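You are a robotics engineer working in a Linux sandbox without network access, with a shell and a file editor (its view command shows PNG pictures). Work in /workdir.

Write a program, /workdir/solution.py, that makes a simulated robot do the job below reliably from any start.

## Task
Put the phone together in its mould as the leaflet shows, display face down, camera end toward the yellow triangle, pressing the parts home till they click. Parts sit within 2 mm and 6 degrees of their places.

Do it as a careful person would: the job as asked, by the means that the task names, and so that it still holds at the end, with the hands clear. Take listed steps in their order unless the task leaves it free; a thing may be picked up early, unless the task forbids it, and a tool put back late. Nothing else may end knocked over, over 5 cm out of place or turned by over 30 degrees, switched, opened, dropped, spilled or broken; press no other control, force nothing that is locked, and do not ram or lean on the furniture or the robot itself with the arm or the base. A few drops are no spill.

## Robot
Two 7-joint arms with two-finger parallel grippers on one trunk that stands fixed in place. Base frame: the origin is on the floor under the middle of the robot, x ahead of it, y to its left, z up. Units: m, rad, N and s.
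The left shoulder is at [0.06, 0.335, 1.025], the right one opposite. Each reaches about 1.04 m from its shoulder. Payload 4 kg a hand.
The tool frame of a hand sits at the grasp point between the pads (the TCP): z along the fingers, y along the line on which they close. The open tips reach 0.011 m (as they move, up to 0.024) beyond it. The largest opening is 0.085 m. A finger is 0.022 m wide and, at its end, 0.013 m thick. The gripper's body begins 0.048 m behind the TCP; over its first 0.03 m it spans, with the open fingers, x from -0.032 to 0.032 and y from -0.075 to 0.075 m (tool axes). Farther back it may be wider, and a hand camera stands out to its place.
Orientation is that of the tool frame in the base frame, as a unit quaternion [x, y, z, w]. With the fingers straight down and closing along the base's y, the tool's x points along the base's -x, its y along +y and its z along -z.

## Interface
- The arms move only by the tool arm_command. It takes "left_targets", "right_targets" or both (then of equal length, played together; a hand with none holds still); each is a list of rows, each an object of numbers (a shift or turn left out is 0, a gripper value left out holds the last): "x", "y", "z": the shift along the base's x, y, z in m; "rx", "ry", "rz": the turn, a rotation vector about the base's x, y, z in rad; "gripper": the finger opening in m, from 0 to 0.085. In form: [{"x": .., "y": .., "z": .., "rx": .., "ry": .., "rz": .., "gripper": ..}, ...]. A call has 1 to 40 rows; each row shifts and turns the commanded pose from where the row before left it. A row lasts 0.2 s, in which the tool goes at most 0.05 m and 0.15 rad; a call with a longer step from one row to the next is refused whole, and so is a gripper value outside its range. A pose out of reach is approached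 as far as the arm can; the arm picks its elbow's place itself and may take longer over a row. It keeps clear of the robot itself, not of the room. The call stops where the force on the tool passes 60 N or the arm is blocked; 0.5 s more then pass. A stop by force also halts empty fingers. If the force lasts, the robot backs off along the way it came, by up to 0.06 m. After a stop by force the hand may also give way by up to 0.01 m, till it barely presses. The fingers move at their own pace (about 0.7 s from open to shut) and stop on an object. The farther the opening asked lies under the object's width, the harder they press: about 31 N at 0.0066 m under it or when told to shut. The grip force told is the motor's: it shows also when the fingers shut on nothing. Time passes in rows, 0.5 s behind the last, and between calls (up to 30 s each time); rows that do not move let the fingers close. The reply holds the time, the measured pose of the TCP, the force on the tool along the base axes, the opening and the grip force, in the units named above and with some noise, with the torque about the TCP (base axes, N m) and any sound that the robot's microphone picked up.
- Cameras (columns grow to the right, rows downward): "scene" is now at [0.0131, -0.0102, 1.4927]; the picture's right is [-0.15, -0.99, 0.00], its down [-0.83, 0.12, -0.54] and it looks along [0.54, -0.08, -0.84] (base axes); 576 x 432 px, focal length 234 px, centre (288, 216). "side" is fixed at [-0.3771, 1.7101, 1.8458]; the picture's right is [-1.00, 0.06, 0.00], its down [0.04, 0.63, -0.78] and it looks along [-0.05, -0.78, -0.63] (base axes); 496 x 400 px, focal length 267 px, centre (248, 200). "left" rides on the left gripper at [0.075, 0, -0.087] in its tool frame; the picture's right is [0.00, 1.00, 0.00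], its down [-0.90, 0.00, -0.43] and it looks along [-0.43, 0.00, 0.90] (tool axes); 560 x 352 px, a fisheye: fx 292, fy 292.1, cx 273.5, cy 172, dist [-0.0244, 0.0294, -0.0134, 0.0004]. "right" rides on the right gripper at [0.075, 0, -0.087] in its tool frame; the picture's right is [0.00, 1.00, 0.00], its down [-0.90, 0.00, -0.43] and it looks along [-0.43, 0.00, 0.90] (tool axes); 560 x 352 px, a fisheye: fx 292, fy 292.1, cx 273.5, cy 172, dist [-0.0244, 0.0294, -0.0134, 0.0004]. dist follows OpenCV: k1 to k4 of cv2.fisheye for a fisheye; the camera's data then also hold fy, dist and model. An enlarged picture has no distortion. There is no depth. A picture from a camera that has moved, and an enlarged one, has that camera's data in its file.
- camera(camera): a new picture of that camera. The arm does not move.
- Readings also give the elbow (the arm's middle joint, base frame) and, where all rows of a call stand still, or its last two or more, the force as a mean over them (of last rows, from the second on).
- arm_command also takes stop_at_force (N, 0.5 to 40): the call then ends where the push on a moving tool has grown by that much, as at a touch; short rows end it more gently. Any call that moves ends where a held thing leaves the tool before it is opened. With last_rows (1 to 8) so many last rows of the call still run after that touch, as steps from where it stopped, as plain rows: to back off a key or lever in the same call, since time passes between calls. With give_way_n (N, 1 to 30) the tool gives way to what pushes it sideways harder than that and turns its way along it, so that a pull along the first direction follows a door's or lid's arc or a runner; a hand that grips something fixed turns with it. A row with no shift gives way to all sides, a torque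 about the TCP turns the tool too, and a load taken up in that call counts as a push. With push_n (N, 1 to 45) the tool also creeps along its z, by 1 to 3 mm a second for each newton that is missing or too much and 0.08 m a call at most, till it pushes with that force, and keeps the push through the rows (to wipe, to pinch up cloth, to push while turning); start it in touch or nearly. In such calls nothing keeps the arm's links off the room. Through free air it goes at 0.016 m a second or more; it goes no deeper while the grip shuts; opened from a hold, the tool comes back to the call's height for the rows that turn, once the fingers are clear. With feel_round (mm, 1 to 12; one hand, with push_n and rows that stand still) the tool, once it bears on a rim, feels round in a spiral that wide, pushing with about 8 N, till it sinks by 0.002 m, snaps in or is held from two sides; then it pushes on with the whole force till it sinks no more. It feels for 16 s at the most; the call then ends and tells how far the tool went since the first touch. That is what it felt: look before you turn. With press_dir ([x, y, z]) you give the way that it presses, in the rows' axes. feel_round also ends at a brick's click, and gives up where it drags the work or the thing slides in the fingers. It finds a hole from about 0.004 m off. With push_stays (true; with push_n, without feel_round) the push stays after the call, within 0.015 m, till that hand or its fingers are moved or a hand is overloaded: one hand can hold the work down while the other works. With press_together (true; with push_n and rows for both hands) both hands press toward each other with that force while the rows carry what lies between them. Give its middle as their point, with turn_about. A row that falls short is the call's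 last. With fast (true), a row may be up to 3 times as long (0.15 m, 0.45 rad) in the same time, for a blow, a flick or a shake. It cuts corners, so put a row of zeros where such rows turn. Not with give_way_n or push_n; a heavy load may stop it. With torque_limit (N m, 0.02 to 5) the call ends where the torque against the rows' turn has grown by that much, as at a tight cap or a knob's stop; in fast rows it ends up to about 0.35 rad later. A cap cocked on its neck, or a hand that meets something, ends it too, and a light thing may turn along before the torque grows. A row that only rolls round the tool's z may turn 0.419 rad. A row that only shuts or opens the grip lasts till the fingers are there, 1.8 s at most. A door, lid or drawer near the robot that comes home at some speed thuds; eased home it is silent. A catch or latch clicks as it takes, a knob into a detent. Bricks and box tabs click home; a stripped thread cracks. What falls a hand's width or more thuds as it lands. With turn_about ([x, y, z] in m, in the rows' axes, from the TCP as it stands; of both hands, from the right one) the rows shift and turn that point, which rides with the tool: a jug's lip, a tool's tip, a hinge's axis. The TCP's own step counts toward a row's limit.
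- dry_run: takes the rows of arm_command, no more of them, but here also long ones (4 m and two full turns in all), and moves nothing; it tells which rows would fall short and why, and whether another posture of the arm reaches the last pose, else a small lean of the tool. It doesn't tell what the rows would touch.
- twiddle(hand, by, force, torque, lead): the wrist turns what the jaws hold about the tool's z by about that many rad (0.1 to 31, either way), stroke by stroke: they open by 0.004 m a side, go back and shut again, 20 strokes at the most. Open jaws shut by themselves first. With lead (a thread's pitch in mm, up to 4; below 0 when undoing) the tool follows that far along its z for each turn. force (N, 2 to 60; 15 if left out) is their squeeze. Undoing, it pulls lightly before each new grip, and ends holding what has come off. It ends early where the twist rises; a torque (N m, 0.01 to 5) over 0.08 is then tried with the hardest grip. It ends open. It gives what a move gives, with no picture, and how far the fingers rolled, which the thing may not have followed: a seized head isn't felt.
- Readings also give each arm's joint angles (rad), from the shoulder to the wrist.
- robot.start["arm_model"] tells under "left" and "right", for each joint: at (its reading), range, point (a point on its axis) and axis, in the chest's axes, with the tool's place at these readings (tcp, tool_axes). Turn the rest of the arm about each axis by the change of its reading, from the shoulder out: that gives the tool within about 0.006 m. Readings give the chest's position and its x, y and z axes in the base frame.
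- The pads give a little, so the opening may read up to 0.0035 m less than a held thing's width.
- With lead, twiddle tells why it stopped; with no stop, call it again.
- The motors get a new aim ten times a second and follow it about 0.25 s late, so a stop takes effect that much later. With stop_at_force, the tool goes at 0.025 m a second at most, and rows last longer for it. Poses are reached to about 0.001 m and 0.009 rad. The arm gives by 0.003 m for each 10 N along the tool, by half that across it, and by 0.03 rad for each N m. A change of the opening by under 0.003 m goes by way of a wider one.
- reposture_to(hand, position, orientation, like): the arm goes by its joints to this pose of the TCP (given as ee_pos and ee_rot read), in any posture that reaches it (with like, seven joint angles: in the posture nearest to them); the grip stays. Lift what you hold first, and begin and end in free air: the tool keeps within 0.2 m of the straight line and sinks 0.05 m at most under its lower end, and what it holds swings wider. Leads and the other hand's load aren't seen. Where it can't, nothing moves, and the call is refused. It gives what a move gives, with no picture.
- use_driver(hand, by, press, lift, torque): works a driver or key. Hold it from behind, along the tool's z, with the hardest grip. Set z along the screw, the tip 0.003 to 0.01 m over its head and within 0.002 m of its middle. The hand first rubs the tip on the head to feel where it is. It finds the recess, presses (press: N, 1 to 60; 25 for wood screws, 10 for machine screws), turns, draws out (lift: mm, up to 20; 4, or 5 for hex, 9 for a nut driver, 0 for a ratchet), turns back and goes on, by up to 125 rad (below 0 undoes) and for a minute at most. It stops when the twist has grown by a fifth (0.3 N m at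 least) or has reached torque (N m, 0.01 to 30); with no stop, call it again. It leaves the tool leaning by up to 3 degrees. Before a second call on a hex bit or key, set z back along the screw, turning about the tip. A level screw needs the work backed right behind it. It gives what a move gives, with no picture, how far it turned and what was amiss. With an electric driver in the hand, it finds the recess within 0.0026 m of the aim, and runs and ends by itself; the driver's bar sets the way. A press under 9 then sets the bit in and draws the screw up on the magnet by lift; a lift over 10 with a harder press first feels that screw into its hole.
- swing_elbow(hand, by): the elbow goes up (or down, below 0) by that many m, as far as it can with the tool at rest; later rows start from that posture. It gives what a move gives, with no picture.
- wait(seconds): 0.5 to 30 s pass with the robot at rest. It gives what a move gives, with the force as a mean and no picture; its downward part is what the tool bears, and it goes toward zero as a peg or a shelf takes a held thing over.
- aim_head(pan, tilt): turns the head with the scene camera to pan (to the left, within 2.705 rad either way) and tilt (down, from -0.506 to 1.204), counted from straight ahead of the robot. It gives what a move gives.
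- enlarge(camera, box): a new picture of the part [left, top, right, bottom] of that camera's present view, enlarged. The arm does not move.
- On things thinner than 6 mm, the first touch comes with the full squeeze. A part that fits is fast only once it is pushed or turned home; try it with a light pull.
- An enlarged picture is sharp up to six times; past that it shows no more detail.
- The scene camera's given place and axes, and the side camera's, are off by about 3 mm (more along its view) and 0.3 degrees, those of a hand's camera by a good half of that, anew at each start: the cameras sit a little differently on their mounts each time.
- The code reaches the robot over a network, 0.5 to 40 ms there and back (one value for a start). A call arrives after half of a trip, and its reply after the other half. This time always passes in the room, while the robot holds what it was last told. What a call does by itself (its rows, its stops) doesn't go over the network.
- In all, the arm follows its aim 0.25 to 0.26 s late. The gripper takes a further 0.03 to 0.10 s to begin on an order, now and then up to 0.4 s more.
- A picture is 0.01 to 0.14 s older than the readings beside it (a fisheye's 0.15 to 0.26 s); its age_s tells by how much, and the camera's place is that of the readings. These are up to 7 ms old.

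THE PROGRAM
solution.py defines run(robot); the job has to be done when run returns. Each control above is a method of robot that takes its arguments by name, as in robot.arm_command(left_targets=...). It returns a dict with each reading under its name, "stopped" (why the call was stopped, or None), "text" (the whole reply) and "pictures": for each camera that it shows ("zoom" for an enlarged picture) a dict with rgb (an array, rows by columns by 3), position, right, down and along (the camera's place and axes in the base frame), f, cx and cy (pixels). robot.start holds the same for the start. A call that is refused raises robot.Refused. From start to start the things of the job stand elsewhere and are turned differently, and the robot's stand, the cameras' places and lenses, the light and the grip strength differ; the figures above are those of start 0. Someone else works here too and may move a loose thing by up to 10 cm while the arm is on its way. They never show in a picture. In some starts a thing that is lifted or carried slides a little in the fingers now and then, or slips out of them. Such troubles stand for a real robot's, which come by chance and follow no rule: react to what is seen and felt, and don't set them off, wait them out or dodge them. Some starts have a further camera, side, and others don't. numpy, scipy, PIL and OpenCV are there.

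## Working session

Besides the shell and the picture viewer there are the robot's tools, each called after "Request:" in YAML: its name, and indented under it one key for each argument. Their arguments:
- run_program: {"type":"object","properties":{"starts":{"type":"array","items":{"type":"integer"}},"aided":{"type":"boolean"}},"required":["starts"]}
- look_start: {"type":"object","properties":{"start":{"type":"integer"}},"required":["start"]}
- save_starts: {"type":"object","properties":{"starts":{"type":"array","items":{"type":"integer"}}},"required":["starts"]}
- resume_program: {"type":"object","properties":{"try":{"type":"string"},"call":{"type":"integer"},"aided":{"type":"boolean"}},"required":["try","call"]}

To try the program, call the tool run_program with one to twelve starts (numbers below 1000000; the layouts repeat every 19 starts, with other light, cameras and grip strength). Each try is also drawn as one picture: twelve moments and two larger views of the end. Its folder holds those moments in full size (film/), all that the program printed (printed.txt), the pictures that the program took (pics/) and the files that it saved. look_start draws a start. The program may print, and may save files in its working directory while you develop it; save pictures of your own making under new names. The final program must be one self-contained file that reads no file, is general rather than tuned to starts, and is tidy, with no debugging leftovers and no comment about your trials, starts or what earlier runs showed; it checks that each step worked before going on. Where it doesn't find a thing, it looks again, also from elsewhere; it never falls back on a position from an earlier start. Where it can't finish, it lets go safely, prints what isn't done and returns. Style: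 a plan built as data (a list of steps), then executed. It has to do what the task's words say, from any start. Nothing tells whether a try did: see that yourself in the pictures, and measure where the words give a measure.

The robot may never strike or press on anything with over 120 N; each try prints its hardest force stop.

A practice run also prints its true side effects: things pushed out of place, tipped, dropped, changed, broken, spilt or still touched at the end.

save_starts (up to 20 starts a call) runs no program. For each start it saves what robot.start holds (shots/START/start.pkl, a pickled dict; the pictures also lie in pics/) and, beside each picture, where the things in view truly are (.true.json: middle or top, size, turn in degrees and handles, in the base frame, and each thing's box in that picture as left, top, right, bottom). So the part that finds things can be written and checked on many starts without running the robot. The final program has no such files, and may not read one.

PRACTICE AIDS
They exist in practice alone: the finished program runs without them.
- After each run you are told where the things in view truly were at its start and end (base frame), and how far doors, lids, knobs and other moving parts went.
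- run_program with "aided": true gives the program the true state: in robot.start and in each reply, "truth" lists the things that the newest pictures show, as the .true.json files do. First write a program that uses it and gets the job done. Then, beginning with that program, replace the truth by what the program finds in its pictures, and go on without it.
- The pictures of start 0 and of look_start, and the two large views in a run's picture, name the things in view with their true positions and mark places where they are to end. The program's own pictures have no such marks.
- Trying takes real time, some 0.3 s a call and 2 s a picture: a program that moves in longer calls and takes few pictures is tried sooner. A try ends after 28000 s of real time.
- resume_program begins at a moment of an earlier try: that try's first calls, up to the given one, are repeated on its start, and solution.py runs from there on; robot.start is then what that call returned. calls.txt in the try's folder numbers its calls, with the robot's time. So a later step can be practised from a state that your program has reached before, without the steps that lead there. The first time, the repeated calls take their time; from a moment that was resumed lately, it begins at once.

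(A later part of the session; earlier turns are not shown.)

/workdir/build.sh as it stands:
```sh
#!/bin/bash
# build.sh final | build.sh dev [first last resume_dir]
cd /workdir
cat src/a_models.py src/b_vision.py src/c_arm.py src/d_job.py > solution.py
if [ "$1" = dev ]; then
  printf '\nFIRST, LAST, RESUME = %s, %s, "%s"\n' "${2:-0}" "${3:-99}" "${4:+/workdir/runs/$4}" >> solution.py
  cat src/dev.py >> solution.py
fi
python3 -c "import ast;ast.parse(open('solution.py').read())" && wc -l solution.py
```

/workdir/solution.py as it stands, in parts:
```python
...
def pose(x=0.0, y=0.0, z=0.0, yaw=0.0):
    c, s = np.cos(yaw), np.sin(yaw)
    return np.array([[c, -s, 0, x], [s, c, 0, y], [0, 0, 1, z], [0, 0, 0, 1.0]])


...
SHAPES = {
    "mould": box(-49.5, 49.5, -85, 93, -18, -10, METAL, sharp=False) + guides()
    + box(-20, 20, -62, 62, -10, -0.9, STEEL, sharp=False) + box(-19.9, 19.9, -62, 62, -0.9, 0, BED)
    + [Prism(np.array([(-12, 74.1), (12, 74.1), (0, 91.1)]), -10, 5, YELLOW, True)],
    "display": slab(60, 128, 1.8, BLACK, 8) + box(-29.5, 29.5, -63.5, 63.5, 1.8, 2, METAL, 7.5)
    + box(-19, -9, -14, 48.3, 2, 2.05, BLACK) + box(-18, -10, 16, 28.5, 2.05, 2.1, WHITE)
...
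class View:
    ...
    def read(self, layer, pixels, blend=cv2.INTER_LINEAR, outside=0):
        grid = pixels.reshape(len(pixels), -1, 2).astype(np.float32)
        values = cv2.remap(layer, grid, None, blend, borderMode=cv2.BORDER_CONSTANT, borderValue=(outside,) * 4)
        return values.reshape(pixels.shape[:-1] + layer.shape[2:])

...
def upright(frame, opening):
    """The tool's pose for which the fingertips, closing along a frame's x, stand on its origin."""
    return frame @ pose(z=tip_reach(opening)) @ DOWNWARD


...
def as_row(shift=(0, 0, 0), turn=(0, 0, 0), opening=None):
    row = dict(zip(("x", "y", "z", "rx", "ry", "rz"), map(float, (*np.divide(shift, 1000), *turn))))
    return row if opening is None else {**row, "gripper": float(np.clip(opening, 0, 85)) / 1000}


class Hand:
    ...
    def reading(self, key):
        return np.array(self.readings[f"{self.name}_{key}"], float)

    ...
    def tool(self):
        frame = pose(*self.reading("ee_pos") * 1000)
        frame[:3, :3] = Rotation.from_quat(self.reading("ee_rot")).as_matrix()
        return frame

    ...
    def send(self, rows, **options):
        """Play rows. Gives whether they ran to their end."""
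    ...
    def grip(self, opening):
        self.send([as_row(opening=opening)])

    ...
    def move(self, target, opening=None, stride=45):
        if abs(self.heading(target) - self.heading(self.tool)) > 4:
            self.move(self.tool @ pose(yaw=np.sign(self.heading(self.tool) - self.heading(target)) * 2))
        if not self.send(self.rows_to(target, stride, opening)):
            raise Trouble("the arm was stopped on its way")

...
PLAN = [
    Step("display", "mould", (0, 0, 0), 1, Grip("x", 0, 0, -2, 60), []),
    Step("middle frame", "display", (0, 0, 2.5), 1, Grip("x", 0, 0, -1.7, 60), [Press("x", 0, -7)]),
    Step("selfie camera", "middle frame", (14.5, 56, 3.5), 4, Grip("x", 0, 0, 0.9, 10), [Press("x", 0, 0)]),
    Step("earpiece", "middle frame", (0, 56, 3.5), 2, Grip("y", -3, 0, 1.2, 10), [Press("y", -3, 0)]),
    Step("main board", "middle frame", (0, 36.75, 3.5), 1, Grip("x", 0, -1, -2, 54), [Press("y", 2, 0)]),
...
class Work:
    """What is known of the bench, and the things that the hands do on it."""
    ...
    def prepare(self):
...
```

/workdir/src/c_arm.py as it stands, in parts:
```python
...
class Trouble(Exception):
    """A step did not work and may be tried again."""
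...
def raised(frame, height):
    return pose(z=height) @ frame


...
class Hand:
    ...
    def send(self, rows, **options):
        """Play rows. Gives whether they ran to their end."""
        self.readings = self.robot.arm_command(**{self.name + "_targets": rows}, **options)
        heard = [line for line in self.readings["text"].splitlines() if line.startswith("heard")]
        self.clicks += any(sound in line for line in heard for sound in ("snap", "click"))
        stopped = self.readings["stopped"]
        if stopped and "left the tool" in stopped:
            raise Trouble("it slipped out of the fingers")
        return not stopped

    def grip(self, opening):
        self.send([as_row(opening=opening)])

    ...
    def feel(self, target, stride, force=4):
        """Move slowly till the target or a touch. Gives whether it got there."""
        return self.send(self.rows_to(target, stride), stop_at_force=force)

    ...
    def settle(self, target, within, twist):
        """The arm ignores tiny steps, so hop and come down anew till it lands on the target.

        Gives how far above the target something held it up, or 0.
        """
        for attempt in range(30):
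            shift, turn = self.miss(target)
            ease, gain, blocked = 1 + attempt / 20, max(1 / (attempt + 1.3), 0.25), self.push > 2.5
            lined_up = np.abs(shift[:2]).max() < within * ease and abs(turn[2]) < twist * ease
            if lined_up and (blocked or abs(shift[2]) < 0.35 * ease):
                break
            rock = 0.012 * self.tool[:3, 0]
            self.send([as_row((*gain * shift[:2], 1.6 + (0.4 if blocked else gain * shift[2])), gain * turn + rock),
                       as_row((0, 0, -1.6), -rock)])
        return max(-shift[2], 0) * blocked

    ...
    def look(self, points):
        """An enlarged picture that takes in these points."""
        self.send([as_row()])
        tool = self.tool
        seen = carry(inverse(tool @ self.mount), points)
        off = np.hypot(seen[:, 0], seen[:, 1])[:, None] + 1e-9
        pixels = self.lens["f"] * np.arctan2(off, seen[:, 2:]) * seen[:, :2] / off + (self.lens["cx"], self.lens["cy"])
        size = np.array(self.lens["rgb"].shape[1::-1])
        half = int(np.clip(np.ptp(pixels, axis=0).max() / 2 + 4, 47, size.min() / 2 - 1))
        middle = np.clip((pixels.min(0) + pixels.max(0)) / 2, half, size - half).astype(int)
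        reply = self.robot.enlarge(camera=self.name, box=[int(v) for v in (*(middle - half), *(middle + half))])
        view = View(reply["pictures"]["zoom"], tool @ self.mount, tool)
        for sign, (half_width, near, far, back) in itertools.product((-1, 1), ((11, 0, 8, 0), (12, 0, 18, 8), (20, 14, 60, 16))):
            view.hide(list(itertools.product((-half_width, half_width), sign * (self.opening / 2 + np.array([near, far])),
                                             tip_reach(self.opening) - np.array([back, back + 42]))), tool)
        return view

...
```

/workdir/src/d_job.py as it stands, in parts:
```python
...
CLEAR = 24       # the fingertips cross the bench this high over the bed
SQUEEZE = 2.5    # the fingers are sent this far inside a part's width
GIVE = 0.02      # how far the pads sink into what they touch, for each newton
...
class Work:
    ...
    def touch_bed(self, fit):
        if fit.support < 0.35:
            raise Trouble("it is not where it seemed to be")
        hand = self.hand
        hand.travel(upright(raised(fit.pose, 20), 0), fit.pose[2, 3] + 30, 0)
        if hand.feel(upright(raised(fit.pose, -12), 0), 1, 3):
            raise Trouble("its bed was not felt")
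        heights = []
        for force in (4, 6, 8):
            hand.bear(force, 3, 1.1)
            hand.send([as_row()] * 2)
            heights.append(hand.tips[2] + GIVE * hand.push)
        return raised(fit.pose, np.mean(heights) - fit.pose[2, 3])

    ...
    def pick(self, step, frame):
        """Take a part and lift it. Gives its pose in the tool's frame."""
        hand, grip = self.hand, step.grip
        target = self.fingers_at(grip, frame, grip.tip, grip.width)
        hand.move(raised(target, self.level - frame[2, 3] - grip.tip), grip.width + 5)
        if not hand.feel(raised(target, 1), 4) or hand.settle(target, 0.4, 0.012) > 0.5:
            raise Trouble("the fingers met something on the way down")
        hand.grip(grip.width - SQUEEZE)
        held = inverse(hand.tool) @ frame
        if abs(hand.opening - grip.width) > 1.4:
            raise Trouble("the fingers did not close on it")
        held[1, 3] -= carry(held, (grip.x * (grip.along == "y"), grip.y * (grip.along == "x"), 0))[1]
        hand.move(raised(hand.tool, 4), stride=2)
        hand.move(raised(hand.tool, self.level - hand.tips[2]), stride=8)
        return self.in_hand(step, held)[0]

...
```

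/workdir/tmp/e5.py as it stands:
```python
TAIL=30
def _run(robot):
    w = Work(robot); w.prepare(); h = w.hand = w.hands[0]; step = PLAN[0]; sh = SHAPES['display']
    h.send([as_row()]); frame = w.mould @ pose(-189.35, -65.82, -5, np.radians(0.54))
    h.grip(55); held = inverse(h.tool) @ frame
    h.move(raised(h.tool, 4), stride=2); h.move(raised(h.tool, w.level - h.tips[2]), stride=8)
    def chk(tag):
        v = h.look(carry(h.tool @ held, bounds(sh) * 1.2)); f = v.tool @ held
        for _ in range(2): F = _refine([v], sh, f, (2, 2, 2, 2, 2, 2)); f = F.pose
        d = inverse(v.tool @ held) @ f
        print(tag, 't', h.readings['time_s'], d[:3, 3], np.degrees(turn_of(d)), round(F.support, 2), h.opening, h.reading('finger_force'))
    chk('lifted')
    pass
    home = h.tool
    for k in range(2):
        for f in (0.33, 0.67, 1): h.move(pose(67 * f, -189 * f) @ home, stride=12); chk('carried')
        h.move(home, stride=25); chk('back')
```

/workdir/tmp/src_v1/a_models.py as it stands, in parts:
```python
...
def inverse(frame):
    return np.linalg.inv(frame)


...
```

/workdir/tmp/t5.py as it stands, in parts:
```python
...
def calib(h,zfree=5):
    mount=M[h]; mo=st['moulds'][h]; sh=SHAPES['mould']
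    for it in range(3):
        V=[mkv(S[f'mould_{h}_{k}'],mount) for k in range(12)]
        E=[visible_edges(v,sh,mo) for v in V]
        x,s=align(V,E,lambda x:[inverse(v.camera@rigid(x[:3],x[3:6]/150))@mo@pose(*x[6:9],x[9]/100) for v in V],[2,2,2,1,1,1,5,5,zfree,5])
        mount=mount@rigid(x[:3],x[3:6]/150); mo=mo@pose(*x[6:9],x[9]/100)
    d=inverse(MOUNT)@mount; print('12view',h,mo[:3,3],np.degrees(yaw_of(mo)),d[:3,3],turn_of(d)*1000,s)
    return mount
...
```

Request:
resume_program:
  try: "016_start0"
  call: 103
  aided: true

```text
start 0: the program ran to its end; ended at 186 s after 30 calls; force stops 0; side effects: ph display is still touched; picture: runs/018_start0/film.png
truly, at the start (base frame, m): cleaned display middle [0.438, 0.174, 0.754], turned -89.0 degrees; earpiece middle [0.421, -0.223, 0.755], turned -89.0 degrees; selfie camera middle [0.469, -0.222, 0.755], turned -89.0 degrees; vibration motor middle [0.517, -0.221, 0.755], turned -89.0 degrees; middle frame middle [0.439, 0.084, 0.755], turned -89.0 degrees; main board middle [0.548, 0.175, 0.754], turned -89.0 degrees; board cover middle [0.549, 0.085, 0.754], turned -89.0 degrees; small battery middle [0.622, 0.176, 0.755], turned -89.0 degrees; link cable middle [0.623, 0.086, 0.755], turned -89.0 degrees; phone back middle [0.463, -0.132, 0.756], turned -89.0 degrees; charging board middle [0.583, -0.116, 0.755], turned -89.0 degrees; main camera middle [0.584, -0.174, 0.755], turned -89.0 degrees; wide camera middle [0.585, -0.232, 0.755], turned -89.0 degrees; loudspeaker middle [0.647, -0.115, 0.755], turned -89.0 degrees; port cover middle [0.648, -0.173, 0.755], turned -89.0 degrees; lens cover middle [0.649, -0.231, 0.754], turned -89.0 degrees
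truly, at the end (base frame, m): cleaned display middle [0.438, 0.173, 0.786], turned -89.0 degrees; earpiece middle [0.421, -0.223, 0.755], turned -89.0 degrees; selfie camera middle [0.469, -0.222, 0.755], turned -89.0 degrees; vibration motor middle [0.517, -0.221, 0.755], turned -89.0 degrees; middle frame middle [0.439, 0.084, 0.755], turned -89.0 degrees; main board middle [0.548, 0.175, 0.754], turned -89.0 degrees; board cover middle [0.549, 0.085, 0.754], turned -89.0 degrees; small battery middle [0.622, 0.176, 0.755], turned -89.0 degrees; link cable middle [0.623, 0.086, 0.755], turned -89.0 degrees; phone back middle [0.463, -0.132, 0.756], turned -89.0 degrees; charging board middle [0.583, -0.116, 0.755], turned -89.0 degrees; main camera middle [0.584, -0.174, 0.755], turned -89.0 degrees; wide camera middle [0.585, -0.232, 0.755], turned -89.0 degrees; loudspeaker middle [0.647, -0.115, 0.755], turned -89.0 degrees; port cover middle [0.648, -0.173, 0.755], turned -89.0 degrees; lens cover middle [0.649, -0.231, 0.754], turned -89.0 degrees
lifted t 162.9 [-0.08 -0.06 -0.6 ] [ 0.23 -0.25  0.24] 0.81 60.0 18.2
carried t 165.8 [-0.09 -0.03 -0.54] [ 0.14 -0.75  0.12] 0.78 60.0 18.0
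carried t 168.6 [-0.09 -0.18 -0.34] [ 0.04 -0.21  0.09] 0.84 60.0 17.8
carried t 171.2 [-0.12 -0.19 -0.37] [ 0.06 -0.13  0.07] 0.89 60.0 18.0
back t 174.5 [-0.08 -0.02 -0.64] [ 0.2  -0.46  0.21] 0.81 60.0 18.1
carried t 177.1 [-0.09 -0.02 -0.63] [ 0.23 -0.88  0.13] 0.78 60.0 18.0
carried t 179.8 [-0.09 -0.08 -0.44] [ 0.05 -0.68  0.12] 0.78 60.0 18.1
carried t 182.6 [-0.11 -0.06 -0.52] [ 0.09 -0.51  0.1 ] 0.83 60.0 18.0
back t 185.5 [-0.08 -0.06 -0.62] [ 0.2  -0.59  0.2 ] 0.82 60.0 18.0
```

```bash
cd /workdir && python3 - <<'E'
s=open('tmp/e5.py').read()
s=s.replace("""        for f in (0.33, 0.67, 1): h.move(pose(67 * f, -189 * f) @ home, stride=12); chk('carried')
""","""        h.move(pose(67, -189) @ home, stride=25); chk('carried')
""").replace("range(2):\n        h.move","range(3):\n        h.move")
open('tmp/e5.py','w').write(s)
E
./build.sh dev 0 99 016_start0 && cat tmp/e5.py >> solution.py
```

```text
1071 solution.py
```

Request:
resume_program:
  try: "016_start0"
  call: 103
  aided: true

```text
start 0: the program ran to its end; ended at 182 s after 24 calls; force stops 0; side effects: ph display is still touched; picture: runs/019_start0/film.png
truly, at the start (base frame, m): cleaned display middle [0.438, 0.174, 0.754], turned -89.0 degrees; earpiece middle [0.421, -0.223, 0.755], turned -89.0 degrees; selfie camera middle [0.469, -0.222, 0.755], turned -89.0 degrees; vibration motor middle [0.517, -0.221, 0.755], turned -89.0 degrees; middle frame middle [0.439, 0.084, 0.755], turned -89.0 degrees; main board middle [0.548, 0.175, 0.754], turned -89.0 degrees; board cover middle [0.549, 0.085, 0.754], turned -89.0 degrees; small battery middle [0.622, 0.176, 0.755], turned -89.0 degrees; link cable middle [0.623, 0.086, 0.755], turned -89.0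 degrees; phone back middle [0.463, -0.132, 0.756], turned -89.0 degrees; charging board middle [0.583, -0.116, 0.755], turned -89.0 degrees; main camera middle [0.584, -0.174, 0.755], turned -89.0 degrees; wide camera middle [0.585, -0.232, 0.755], turned -89.0 degrees; loudspeaker middle [0.647, -0.115, 0.755], turned -89.0 degrees; port cover middle [0.648, -0.173, 0.755], turned -89.0 degrees; lens cover middle [0.649, -0.231, 0.754], turned -89.0 degrees
truly, at the end (base frame, m): cleaned display middle [0.438, 0.175, 0.785], turned -89.0 degrees; earpiece middle [0.421, -0.223, 0.755], turned -89.0 degrees; selfie camera middle [0.469, -0.222, 0.755], turned -89.0 degrees; middle frame middle [0.439, 0.084, 0.755], turned -89.0 degrees; main board middle [0.548, 0.175, 0.754], turned -89.0 degrees; board cover middle [0.549, 0.085, 0.754], turned -89.0 degrees; small battery middle [0.622, 0.176, 0.755], turned -89.0 degrees; link cable middle [0.623, 0.086, 0.755], turned -89.0 degrees; phone back middle [0.463, -0.132, 0.756], turned -89.0 degrees; charging board middle [0.583, -0.116, 0.755], turned -89.0 degrees; main camera middle [0.584, -0.174, 0.755], turned -89.0 degrees; wide camera middle [0.585, -0.232, 0.755], turned -89.0 degrees; loudspeaker middle [0.647, -0.115, 0.755], turned -89.0 degrees; port cover middle [0.648, -0.173, 0.755], turned -89.0 degrees; lens cover middle [0.649, -0.231, 0.754], turned -89.0 degrees; large parts board middle [0.516, 0.13, 0.748], turned -89.0 degrees
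lifted t 162.8 [-0.08 -0.07 -0.51] [ 0.24 -0.25  0.24] 0.82 60.0 18.2
carried t 166.3 [-0.1  -0.04 -0.61] [ 0.29 -0.61  0.17] 0.79 60.0 18.2
back t 169.6 [-0.08 -0.09 -0.53] [ 0.23 -0.69  0.19] 0.88 60.0 18.0
carried t 172.9 [-0.11 -0.04 -0.53] [ 0.19 -0.58  0.13] 0.79 60.0 18.0
back t 175.9 [-0.09 -0.11 -0.46] [ 0.13 -0.48  0.17] 0.88 60.0 18.1
carried t 179.1 [-0.13 -0.08 -0.38] [ 0.03 -0.47  0.07] 0.82 60.0 17.7
back t 182.2 [-0.08 -0.1  -0.5 ] [ 0.21 -0.49  0.17] 0.87 60.0 18.3
```

```bash
cd /workdir
cat > tmp/e4.py <<'E'
TAIL=1
def _run(robot):
    w = Work(robot); h = w.hands[0]; rng=np.random.default_rng(0)
    h.move(upright(pose(520, 30, 800, -np.pi/2), 0), 20); h.send([as_row()]*4)
    for i in range(24):
        s=rng.uniform(-.5,.5,3); rock=0.012*h.tool[:3,0]; D=[]
        h.send([as_row(s+(0,0,1.6),rock),as_row((0,0,-1.6),-rock)]); p=h.tool[:3,3]
        def d():
            nonlocal p
            q=h.tool[:3,3]; D.append(np.round(q-p,1)); p=q
        h.readings=robot.wait(seconds=0.5); d()
        if i%2: h.send([as_row()]); d(); h.grip(14 if i%2 else 20); d()
        else: h.grip(20); d(); h.send([as_row()]); d()
        print(' ',i%2,*D)
    print('done')
E
./build.sh dev && cat tmp/e4.py >> solution.py
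```

```text
1071 solution.py
```

Request:
run_program:
  starts: [0]
  aided: true

```text
start 0: the program ran to its end; ended at 89 s after 98 calls; force stops 0; side effects: none; picture: runs/020_start0/film.png
truly, at the start (base frame, m): cleaned display middle [0.438, 0.174, 0.754], turned -89.0 degrees; earpiece middle [0.421, -0.223, 0.755], turned -89.0 degrees; selfie camera middle [0.469, -0.222, 0.755], turned -89.0 degrees; vibration motor middle [0.517, -0.221, 0.755], turned -89.0 degrees; middle frame middle [0.439, 0.084, 0.755], turned -89.0 degrees; main board middle [0.548, 0.175, 0.754], turned -89.0 degrees; board cover middle [0.549, 0.085, 0.754], turned -89.0 degrees; small battery middle [0.622, 0.176, 0.755], turned -89.0 degrees; link cable middle [0.623, 0.086, 0.755], turned -89.0 degrees; phone back middle [0.463, -0.132, 0.756], turned -89.0 degrees; charging board middle [0.583, -0.116, 0.755], turned -89.0 degrees; main camera middle [0.584, -0.174, 0.755], turned -89.0 degrees; wide camera middle [0.585, -0.232, 0.755], turned -89.0 degrees; loudspeaker middle [0.647, -0.115, 0.755], turned -89.0 degrees; port cover middle [0.648, -0.173, 0.755], turned -89.0 degrees; lens cover middle [0.649, -0.231, 0.754], turned -89.0 degrees
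truly, at the end (base frame, m): cleaned display middle [0.438, 0.174, 0.754], turned -89.0 degrees; earpiece middle [0.421, -0.223, 0.755], turned -89.0 degrees; selfie camera middle [0.469, -0.222, 0.755], turned -89.0 degrees; vibration motor middle [0.517, -0.221, 0.755], turned -89.0 degrees; middle frame middle [0.439, 0.084, 0.755], turned -89.0 degrees; main board middle [0.548, 0.175, 0.754], turned -89.0 degrees; board cover middle [0.549, 0.085, 0.754], turned -89.0 degrees; small battery middle [0.622, 0.176, 0.755], turned -89.0 degrees; link cable middle [0.623, 0.086, 0.755], turned -89.0 degrees; phone back middle [0.463, -0.132, 0.756], turned -89.0 degrees; charging board middle [0.583, -0.116, 0.755], turned -89.0 degrees; main camera middle [0.584, -0.174, 0.755], turned -89.0 degrees; wide camera middle [0.585, -0.232, 0.755], turned -89.0 degrees; loudspeaker middle [0.647, -0.115, 0.755], turned -89.0 degrees; port cover middle [0.648, -0.173, 0.755], turned -89.0 degrees; lens cover middle [0.649, -0.231, 0.754], turned -89.0 degrees
done
```

```bash
cd /workdir; cat runs/020_start0/log.txt
```

```text
  [5] grip(1): tips [520.05  29.5  799.94] w=19.9 gf=0.2 F=[ 0.2 -0.1  0.9]
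  0 [0.1 0.1 0.2] [-0.1  0.   0. ] [ 0.   0.  -0.1]
  [10] grip(1): tips [520.15  29.45 799.81] w=14.2 gf=0.1 F=[0.1 0.1 0.1]
  1 [ 0.2  0.2 -0.1] [0.  0.  0.1] [ 0.  -0.1  0. ]
  [13] grip(1): tips [520.2   30.2  799.94] w=19.9 gf=0.1 F=[ 0.  -0.2  0.1]
  0 [ 0.  -0.1 -0.1] [0.  0.1 0.1] [ 0.  -0.1  0. ]
  [18] grip(1): tips [520.2   30.1  799.81] w=14.0 gf=0.1 F=[-0.3  0.3  0.8]
  1 [ 0.   0.  -0.1] [ 0.  -0.1  0.1] [0. 0. 0.]
  [21] grip(1): tips [521.    30.2  799.54] w=20.0 gf=0.1 F=[-0.6 -0.7  0.2]
  0 [-0.2  0.  -0.5] [0.  0.  0.1] [0. 0. 0.]
  [26] grip(1): tips [520.2   31.1  799.51] w=13.8 gf=0.1 F=[ 0.5 -0.9 -1. ]
  1 [0. 0. 0.] [0. 0. 0.] [0.4 0.9 0.2]
  [29] grip(1): tips [519.9   30.   799.04] w=20.0 gf=0.3 F=[ 0.2 -0.4  0. ]
  0 [0.  0.1 0.1] [ 0.  -0.1  0.1] [0. 0. 0.]
  [34] grip(1): tips [519.3   31.1  798.71] w=13.9 gf=0.0 F=[0.7 0.4 0.2]
  1 [0.2 0.  0.4] [ 0.   0.  -0.1] [0. 0. 0.]
  [37] grip(1): tips [519.1   30.   800.04] w=20.0 gf=0.0 F=[-0.3  1.  -0.2]
  0 [-0.1  0.1 -0.1] [0. 0. 0.] [0. 0. 0.]
  [42] grip(1): tips [519.6   29.9  799.51] w=13.9 gf=0.1 F=[-0.6  0.3 -1. ]
  1 [0.  0.  0.3] [ 0.   0.  -0.1] [0. 0. 0.]
  [45] grip(1): tips [519.8   31.   799.74] w=20.0 gf=0.0 F=[-0.2  0.   0.2]
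  0 [ 0.  -0.1  0.1] [0. 0. 0.] [0. 0. 0.]
  [50] grip(1): tips [519.8   31.   799.61] w=14.2 gf=0.1 F=[-0.7  0.8 -0.1]
  1 [-0.1  0.  -0.1] [0.1 0.  0. ] [0.  0.  0.1]
  [53] grip(1): tips [520.8   30.3  798.74] w=19.9 gf=0.0 F=[-0.5 -0.1  0.3]
  0 [0.  0.1 0.1] [0.1 0.  0. ] [0. 0. 0.]
  [58] grip(1): tips [520.6   30.4  798.91] w=14.0 gf=0.1 F=[0.6 0.4 1.1]
  1 [-0.1  0.  -0.2] [0.1 0.  0.1] [ 0.  -0.1  0. ]
  [61] grip(1): tips [521.1   30.5  799.15] w=20.2 gf=0.0 F=[-0.3 -0.3 -0.3]
  0 [-0.1  0.   0. ] [0. 0. 0.] [0. 0. 0.]
  [66] grip(1): tips [521.2   30.45 799.01] w=13.8 gf=0.1 F=[-0.4  0.6 -0.2]
  1 [-0.1  0.1 -0.1] [0. 0. 0.] [0.1 0.  0. ]
  [69] grip(1): tips [521.1   30.45 799.14] w=20.0 gf=0.0 F=[ 0.2 -0.5 -0.8]
  0 [0. 0. 0.] [0. 0. 0.] [0. 0. 0.]
  [74] grip(1): tips [519.9   30.85 799.01] w=14.1 gf=0.0 F=[-0.5  0.4  0.2]
  1 [ 0.   0.  -0.1] [0. 0. 0.] [0.  0.2 0.1]
  [77] grip(1): tips [519.95  31.1  798.94] w=19.9 gf=0.1 F=[-0.2  0.4  0.8]
  0 [0. 0. 0.] [ 0.  -0.1  0. ] [0. 0. 0.]
  [82] grip(1): tips [520.    30.5  798.81] w=13.9 gf=0.1 F=[ 0.9 -0.8 -0.7]
  1 [-0.1  0.1 -0.2] [0.1 0.  0. ] [0.  0.  0.1]
  [85] grip(1): tips [519.9   30.5  798.95] w=20.3 gf=0.1 F=[ 0.1  0.  -0.4]
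  0 [-0.1  0.  -0.1] [0.  0.  0.1] [ 0.   0.  -0.1]
  [90] grip(1): tips [520.5   30.3  797.91] w=14.1 gf=0.0 F=[ 0.6 -0.1  0.4]
  1 [0. 0. 0.] [0. 0. 0.] [0. 0. 0.]
  [93] grip(1): tips [519.65  30.3  799.04] w=20.0 gf=0.0 F=[ 0.2  0.4 -0.2]
  0 [-0.1  0.1 -0.2] [ 0.1 -0.1  0. ] [0. 0. 0.]
  [98] grip(1): tips [519.55  30.3  798.91] w=14.1 gf=0.1 F=[-0.4  0.8  0.2]
  1 [0. 0. 0.] [0. 0. 0.] [ 0.  -0.1  0. ]
done
```

```bash
cd /workdir && python3 - <<'E'
def sub(path, old, new):
    s=open(path).read(); assert s.count(old)==1,(path,old[:50],s.count(old)); open(path,'w').write(s.replace(old,new))
sub('src/c_arm.py',"as_row((0, 0, -1.6), -rock)])","as_row((0, 0, -1.6), -rock), as_row()])")
sub('src/c_arm.py',"""        self.send([as_row()])
        tool = self.tool
        seen""","""        self.rest()
        tool = self.tool
        seen""")
sub('src/c_arm.py',"""    def grip(self, opening):""","""    def rest(self):
        self.readings = self.robot.wait(seconds=0.5)

    def grip(self, opening):""")
sub('src/d_job.py',"SQUEEZE = 2.5 ","SQUEEZE = 5   ")
sub('src/d_job.py',"            hand.send([as_row()] * 2)\n","            hand.rest()\n")
sub('src/d_job.py',"""        if not hand.feel(raised(target, 1), 4) or hand.settle(target, 0.4, 0.012) > 0.5:
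            raise Trouble("the fingers met something on the way down")
        hand.grip(grip.width - SQUEEZE)
        held = inverse(hand.tool) @ frame
""","""        if not hand.feel(raised(target, 1), 4):
            raise Trouble("the fingers met something on the way down")
        for attempt in range(3):
            if hand.settle(target, 0.4, 0.012) > 0.5:
                raise Trouble("the fingers met something on the way down")
            before = hand.tool
            hand.grip(grip.width - SQUEEZE)
            if abs(hand.tool[2, 3] - before[2, 3]) < 0.45 or attempt == 2:
                break
            hand.grip(grip.width + 5)
        held = inverse(hand.tool) @ frame
""")
E
./build.sh dev 0 99 016_start0
```

```text
1081 solution.py
```

Request:
resume_program:
  try: "016_start0"
  call: 89
  aided: true

```text
start 0: the program ran to its end; ended at 180 s after 31 calls; force stops 0; side effects: none; picture: runs/021_start0/film.png
truly, at the start (base frame, m): cleaned display middle [0.438, 0.174, 0.754], turned -89.0 degrees; earpiece middle [0.421, -0.223, 0.755], turned -89.0 degrees; selfie camera middle [0.469, -0.222, 0.755], turned -89.0 degrees; vibration motor middle [0.517, -0.221, 0.755], turned -89.0 degrees; middle frame middle [0.439, 0.084, 0.755], turned -89.0 degrees; main board middle [0.548, 0.175, 0.754], turned -89.0 degrees; board cover middle [0.549, 0.085, 0.754], turned -89.0 degrees; small battery middle [0.622, 0.176, 0.755], turned -89.0 degrees; link cable middle [0.623, 0.086, 0.755], turned -89.0 degrees; phone back middle [0.463, -0.132, 0.756], turned -89.0 degrees; charging board middle [0.583, -0.116, 0.755], turned -89.0 degrees; main camera middle [0.584, -0.174, 0.755], turned -89.0 degrees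; wide camera middle [0.585, -0.232, 0.755], turned -89.0 degrees; loudspeaker middle [0.647, -0.115, 0.755], turned -89.0 degrees; port cover middle [0.648, -0.173, 0.755], turned -89.0 degrees; lens cover middle [0.649, -0.231, 0.754], turned -89.0 degrees
truly, at the end (base frame, m): cleaned display middle [0.498, -0.024, 0.765], turned -87.0 degrees; earpiece middle [0.421, -0.223, 0.755], turned -89.0 degrees; selfie camera middle [0.469, -0.222, 0.755], turned -89.0 degrees; vibration motor middle [0.517, -0.221, 0.755], turned -89.0 degrees; middle frame middle [0.439, 0.084, 0.755], turned -89.0 degrees; main board middle [0.548, 0.175, 0.754], turned -89.0 degrees; board cover middle [0.549, 0.085, 0.754], turned -89.0 degrees; small battery middle [0.622, 0.176, 0.755], turned -89.0 degrees; link cable middle [0.623, 0.086, 0.755], turned -89.0 degrees; phone back middle [0.463, -0.132, 0.756], turned -89.0 degrees; charging board middle [0.583, -0.116, 0.755], turned -89.0 degrees; main camera middle [0.584, -0.174, 0.755], turned -89.0 degrees; wide camera middle [0.585, -0.232, 0.755], turned -89.0 degrees; loudspeaker middle [0.647, -0.115, 0.755], turned -89.0 degrees; port cover middle [0.648, -0.173, 0.755], turned -89.0 degrees; lens cover middle [0.649, -0.231, 0.754], turned -89.0 degrees
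Traceback (most recent call last):
<run_path>.Trouble: it slipped out of the fingers
== done display calls 31 real 37s
```

```bash
cd /workdir; cut -c1-220 runs/021_start0/log.txt | grep -v "score" | head -20; tail -22 runs/021_start0/calls.txt; for r in 017 018 019; do echo; tail -n +103 runs/${r}_start0/calls.txt | tr '\n' ';' | sed 's/arm_command/a/g'; done
```

```text
== 0 display (call 89)
    ov1 locate display s=0.68 at [-189.55  -66.29   -5.  ] deg [-0.   -0.    0.61] moved [-0.29 -0.15 -0.  ]
    ov2 locate display s=0.78 at [-189.52  -65.75   -5.  ] deg [-0.   -0.    0.58] moved [ 0.04 -0.26 -0.  ]
    ov3 inspect display s=0.78 at [-189.52  -65.75   -5.  ] deg [-0.   -0.    0.58] moved [ 0. -0. -0.]
  [113] settle(13): 0.0 miss [-0.61  0.24  0.03] [ 4. -4. -3.] tips [-189.28  -65.13   -5.72] w=65.2 gf=0.1 F=[-0.3  0.3 -0.3]
  [114] grip(1): tips [-189.33  -66.04   -6.8 ] w=60.1 gf=17.5 F=[0.5 0.6 0. ]
    ov4 in_hand display s=0.76 at [-189.7   -66.84   25.79] deg [-0.    0.    0.56] moved [-0.09 -0.09 -0.01]
  [120] arm_command ['stopped in row 1 (left hand): the held thing left the tool; the commanded pose is now the measured one']
  TRUTH [('cleaned display', [0.498, -0.024, 0.765], -87.0, 0, [0.763, 0.766])]
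== done display calls 31 real 37s
Traceback (most recent call last):
  File "solution.py", line 1076, in run
    try: _run(Spy(robot))
         ~~~~^^^^^^^^^^^^
  File "solution.py", line 968, in run
    work.install(step)
    ~~~~~~~~~~~~^^^^^^
  File "solution.py", line 1052, in _inst
    try: return _install(self, step)
                ~~~~~~~~^^^^^^^^^^^^
99 156.1 s arm_command
100 158.2 s arm_command
101 159.3 s arm_command
102 160.5 s arm_command
103 161.6 s arm_command
104 162.7 s arm_command
105 163.9 s arm_command
106 165.0 s arm_command
107 166.1 s arm_command
108 167.2 s arm_command
109 168.4 s arm_command
110 169.5 s arm_command
111 170.6 s arm_command
112 171.8 s arm_command
113 172.9 s arm_command
114 173.8 s arm_command
115 174.7 s arm_command
116 176.1 s arm_command
117 177.1 s wait
118 177.1 s enlarge
119 179.6 s arm_command
120 180.3 s arm_command

103 158.1 s a;104 159.0 s a;105 160.1 s a;106 161.1 s a;107 162.4 s a;108 163.1 s a;109 163.2 s enlarge;110 168.9 s a;111 169.6 s a;112 169.7 s enlarge;113 175.4 s a;114 176.1 s a;115 176.1 s enlarge;116 178.6 s a;117 179.3 s a;
103 158.1 s a;104 159.0 s a;105 159.9 s a;106 160.9 s a;107 162.2 s a;108 162.9 s a;109 162.9 s enlarge;110 165.1 s a;111 165.8 s a;112 165.9 s enlarge;113 167.8 s a;114 168.6 s a;115 168.6 s enlarge;116 170.5 s a;117 171.2 s a;118 171.3 s enlarge;119 173.8 s a;120 174.5 s a;121 174.5 s enlarge;122 176.4 s a;123 177.1 s a;124 177.2 s enlarge;125 179.0 s a;126 179.8 s a;127 179.8 s enlarge;128 181.8 s a;129 182.6 s a;130 182.6 s enlarge;131 184.8 s a;132 185.5 s a;133 185.6 s enlarge;
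103 158.1 s a;104 158.9 s a;105 159.8 s a;106 160.8 s a;107 162.1 s a;108 162.8 s a;109 162.8 s enlarge;110 165.6 s a;111 166.3 s a;112 166.3 s enlarge;113 168.9 s a;114 169.6 s a;115 169.7 s enlarge;116 172.2 s a;117 172.9 s a;118 172.9 s enlarge;119 175.2 s a;120 175.9 s a;121 175.9 s enlarge;122 178.4 s a;123 179.1 s a;124 179.2 s enlarge;125 181.4 s a;126 182.2 s a;127 182.2 s enlarge;
```

```bash
cd /workdir && cat > tmp/e5.py <<'E'
TAIL=30
def _run(robot):
    w = Work(robot); w.prepare(); h = w.hand = w.hands[0]; step = PLAN[0]; sh = SHAPES['display']
    def rep(t): print(t, h.readings['time_s'], h.opening, h.reading('finger_force'), h.reading('ft_force'), h.tips, [l for l in h.readings['text'].split('\n') if l.startswith(('heard','stop'))])
    h.rest(); rep('start'); home = h.tool
    frame = w.mould @ pose(-189.7, -66.84, 25.79, np.radians(0.56)); held = inverse(h.tool) @ frame
    tgt = raised(w.mould, 25.79) @ inverse(held)
    for k in range(3):
        h.move(tgt, stride=25); rep('carried')
        for i in range(2): h.rest(); rep('rest')
        h.send([as_row()]); rep('zero')
        h.move(home, stride=25); rep('back')
E
./build.sh dev 0 99 016_start0 && cat tmp/e5.py >> solution.py
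```

```text
1081 solution.py
```

Request:
resume_program:
  try: "021_start0"
  call: 29

```text
start 0: the program ran to its end; ended at 87 s after 16 calls; force stops 0; side effects: none; picture: runs/022_start0/film.png
truly, at the start (base frame, m): cleaned display middle [0.438, 0.174, 0.754], turned -89.0 degrees; earpiece middle [0.421, -0.223, 0.755], turned -89.0 degrees; selfie camera middle [0.469, -0.222, 0.755], turned -89.0 degrees; vibration motor middle [0.517, -0.221, 0.755], turned -89.0 degrees; middle frame middle [0.439, 0.084, 0.755], turned -89.0 degrees; main board middle [0.548, 0.175, 0.754], turned -89.0 degrees; board cover middle [0.549, 0.085, 0.754], turned -89.0 degrees; small battery middle [0.622, 0.176, 0.755], turned -89.0 degrees; link cable middle [0.623, 0.086, 0.755], turned -89.0 degrees; phone back middle [0.463, -0.132, 0.756], turned -89.0 degrees; charging board middle [0.583, -0.116, 0.755], turned -89.0 degrees; main camera middle [0.584, -0.174, 0.755], turned -89.0 degrees; wide camera middle [0.585, -0.232, 0.755], turned -89.0 degrees; loudspeaker middle [0.647, -0.115, 0.755], turned -89.0 degrees; port cover middle [0.648, -0.173, 0.755], turned -89.0 degrees; lens cover middle [0.649, -0.231, 0.754], turned -89.0 degrees
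truly, at the end (base frame, m): cleaned display middle [0.438, 0.174, 0.754], turned -89.0 degrees; earpiece middle [0.421, -0.223, 0.755], turned -89.0 degrees; selfie camera middle [0.469, -0.222, 0.755], turned -89.0 degrees; vibration motor middle [0.517, -0.221, 0.755], turned -89.0 degrees; middle frame middle [0.439, 0.084, 0.755], turned -89.0 degrees; main board middle [0.548, 0.175, 0.754], turned -89.0 degrees; board cover middle [0.549, 0.085, 0.754], turned -89.0 degrees; small battery middle [0.622, 0.176, 0.755], turned -89.0 degrees; link cable middle [0.623, 0.086, 0.755], turned -89.0 degrees; phone back middle [0.463, -0.132, 0.756], turned -89.0 degrees; charging board middle [0.583, -0.116, 0.755], turned -89.0 degrees; main camera middle [0.584, -0.174, 0.755], turned -89.0 degrees; wide camera middle [0.585, -0.232, 0.755], turned -89.0 degrees; loudspeaker middle [0.647, -0.115, 0.755], turned -89.0 degrees; port cover middle [0.648, -0.173, 0.755], turned -89.0 degrees; lens cover middle [0.649, -0.231, 0.754], turned -89.0 degrees
start 65.9 85.3 0.0 [ 0.1 -0.6  0. ] [552.81  -9.86 801.66] []
carried 68.1 85.3 0.1 [-0.3 -0.5 -0.8] [ 594.44 -137.79  799.85] []
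rest 69.1 85.3 0.0 [-0.5  0.9  1.6] [ 594.54 -137.79  800.15] []
rest 70.2 85.3 0.0 [-0.1  0.3 -0.6] [ 594.54 -137.79  800.05] []
zero 70.9 85.3 0.1 [0.  0.2 0. ] [ 594.54 -137.79  800.05] []
back 72.9 85.3 0.0 [ 0.1 -0.5  0.3] [551.46  -5.83 801.65] []
carried 75.2 85.3 0.0 [-0.1 -0.3  0. ] [ 595.35 -136.6   801.75] []
rest 76.2 85.3 0.1 [0.7 0.1 0.3] [ 595.75 -136.33  802.35] []
rest 77.2 85.3 0.0 [-1.1  0.7  0.6] [ 595.75 -136.33  802.25] []
zero 78.0 85.3 0.1 [0.4 0.2 0.6] [ 595.75 -136.33  802.25] []
back 80.2 85.3 0.0 [ 0.5 -0.1 -0.7] [550.59  -8.94 804.06] []
carried 82.3 85.3 0.1 [0.6 0.1 0.3] [ 594.94 -135.66  801.96] []
rest 83.3 85.3 0.0 [-0.1 -0.1  0.4] [ 595.14 -135.46  802.06] []
rest 84.4 85.3 0.0 [ 0.1 -0.3 -0.4] [ 595.14 -135.46  801.96] []
zero 85.1 85.3 0.1 [ 0.   0.  -0.1] [ 595.14 -135.46  801.96] []
back 87.1 85.3 0.0 [ 0.2 -0.3  0. ] [551.64 -11.46 800.46] []
```

Request:
resume_program:
  try: "021_start0"
  call: 118

```text
start 0: the program ran to its end; ended at 199 s after 16 calls; force stops 0; side effects: ph display is still touched; picture: runs/023_start0/film.png
truly, at the start (base frame, m): cleaned display middle [0.438, 0.174, 0.754], turned -89.0 degrees; earpiece middle [0.421, -0.223, 0.755], turned -89.0 degrees; selfie camera middle [0.469, -0.222, 0.755], turned -89.0 degrees; vibration motor middle [0.517, -0.221, 0.755], turned -89.0 degrees; middle frame middle [0.439, 0.084, 0.755], turned -89.0 degrees; main board middle [0.548, 0.175, 0.754], turned -89.0 degrees; board cover middle [0.549, 0.085, 0.754], turned -89.0 degrees; small battery middle [0.622, 0.176, 0.755], turned -89.0 degrees; link cable middle [0.623, 0.086, 0.755], turned -89.0 degrees; phone back middle [0.463, -0.132, 0.756], turned -89.0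 degrees; charging board middle [0.583, -0.116, 0.755], turned -89.0 degrees; main camera middle [0.584, -0.174, 0.755], turned -89.0 degrees; wide camera middle [0.585, -0.232, 0.755], turned -89.0 degrees; loudspeaker middle [0.647, -0.115, 0.755], turned -89.0 degrees; port cover middle [0.648, -0.173, 0.755], turned -89.0 degrees; lens cover middle [0.649, -0.231, 0.754], turned -89.0 degrees
truly, at the end (base frame, m): cleaned display middle [0.438, 0.173, 0.785], turned -90.0 degrees; earpiece middle [0.421, -0.223, 0.755], turned -89.0 degrees; selfie camera middle [0.469, -0.222, 0.755], turned -89.0 degrees; vibration motor middle [0.517, -0.221, 0.755], turned -89.0 degrees; middle frame middle [0.439, 0.084, 0.755], turned -89.0 degrees; main board middle [0.548, 0.175, 0.754], turned -89.0 degrees; board cover middle [0.549, 0.085, 0.754], turned -89.0 degrees; small battery middle [0.622, 0.176, 0.755], turned -89.0 degrees; link cable middle [0.623, 0.086, 0.755], turned -89.0 degrees; phone back middle [0.463, -0.132, 0.756], turned -89.0 degrees; charging board middle [0.583, -0.116, 0.755], turned -89.0 degrees; main camera middle [0.584, -0.174, 0.755], turned -89.0 degrees; wide camera middle [0.585, -0.232, 0.755], turned -89.0 degrees; loudspeaker middle [0.647, -0.115, 0.755], turned -89.0 degrees; port cover middle [0.648, -0.173, 0.755], turned -89.0 degrees; lens cover middle [0.649, -0.231, 0.754], turned -89.0 degrees
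start 176.8 60.199999999999996 18.0 [-0.9  0.4 -0.1] [438.06 173.68 781.23] []
carried 179.2 60.199999999999996 18.1 [ 0.1  0.4 -0.2] [506.21 -16.98 781.03] []
rest 180.3 60.199999999999996 18.1 [-0.3  0.2 -0.4] [506.28 -16.78 781.23] []
rest 181.3 60.199999999999996 17.9 [-1.2 -0.5 -0.6] [506.28 -16.78 781.23] []
zero 182.0 60.199999999999996 17.7 [-0.1  0.5 -0.8] [506.28 -16.78 781.23] []
back 184.3 60.199999999999996 18.0 [ 1.1 -0.2 -0.7] [435.55 173.97 781.93] []
carried 186.8 60.199999999999996 18.3 [0.2 0.2 0.3] [506.7  -16.55 781.13] []
rest 187.8 60.199999999999996 18.1 [0.3 0.8 0.1] [506.7  -16.25 781.13] []
rest 188.8 60.199999999999996 17.7 [ 0.6  0.  -0.4] [506.7  -16.25 781.13] []
zero 189.6 60.199999999999996 17.8 [0.6 0.2 0.4] [506.7  -16.25 781.13] []
back 191.9 60.199999999999996 17.6 [-1.  -0.4  0.1] [439.26 175.08 780.93] []
carried 194.2 60.199999999999996 18.0 [ 0.3  0.3 -0.8] [505.74 -15.39 780.13] []
rest 195.3 60.199999999999996 18.0 [ 0.3 -0.1  0.3] [505.98 -14.69 780.43] []
rest 196.3 60.199999999999996 17.9 [-0.8  0.2  0.1] [505.98 -14.69 780.43] []
zero 197.0 60.199999999999996 18.3 [ 0.2  0.2 -0.2] [505.98 -14.69 780.43] []
back 199.3 60.199999999999996 17.5 [ 0.4  0.5 -0.9] [438.89 172.78 782.03] []
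```

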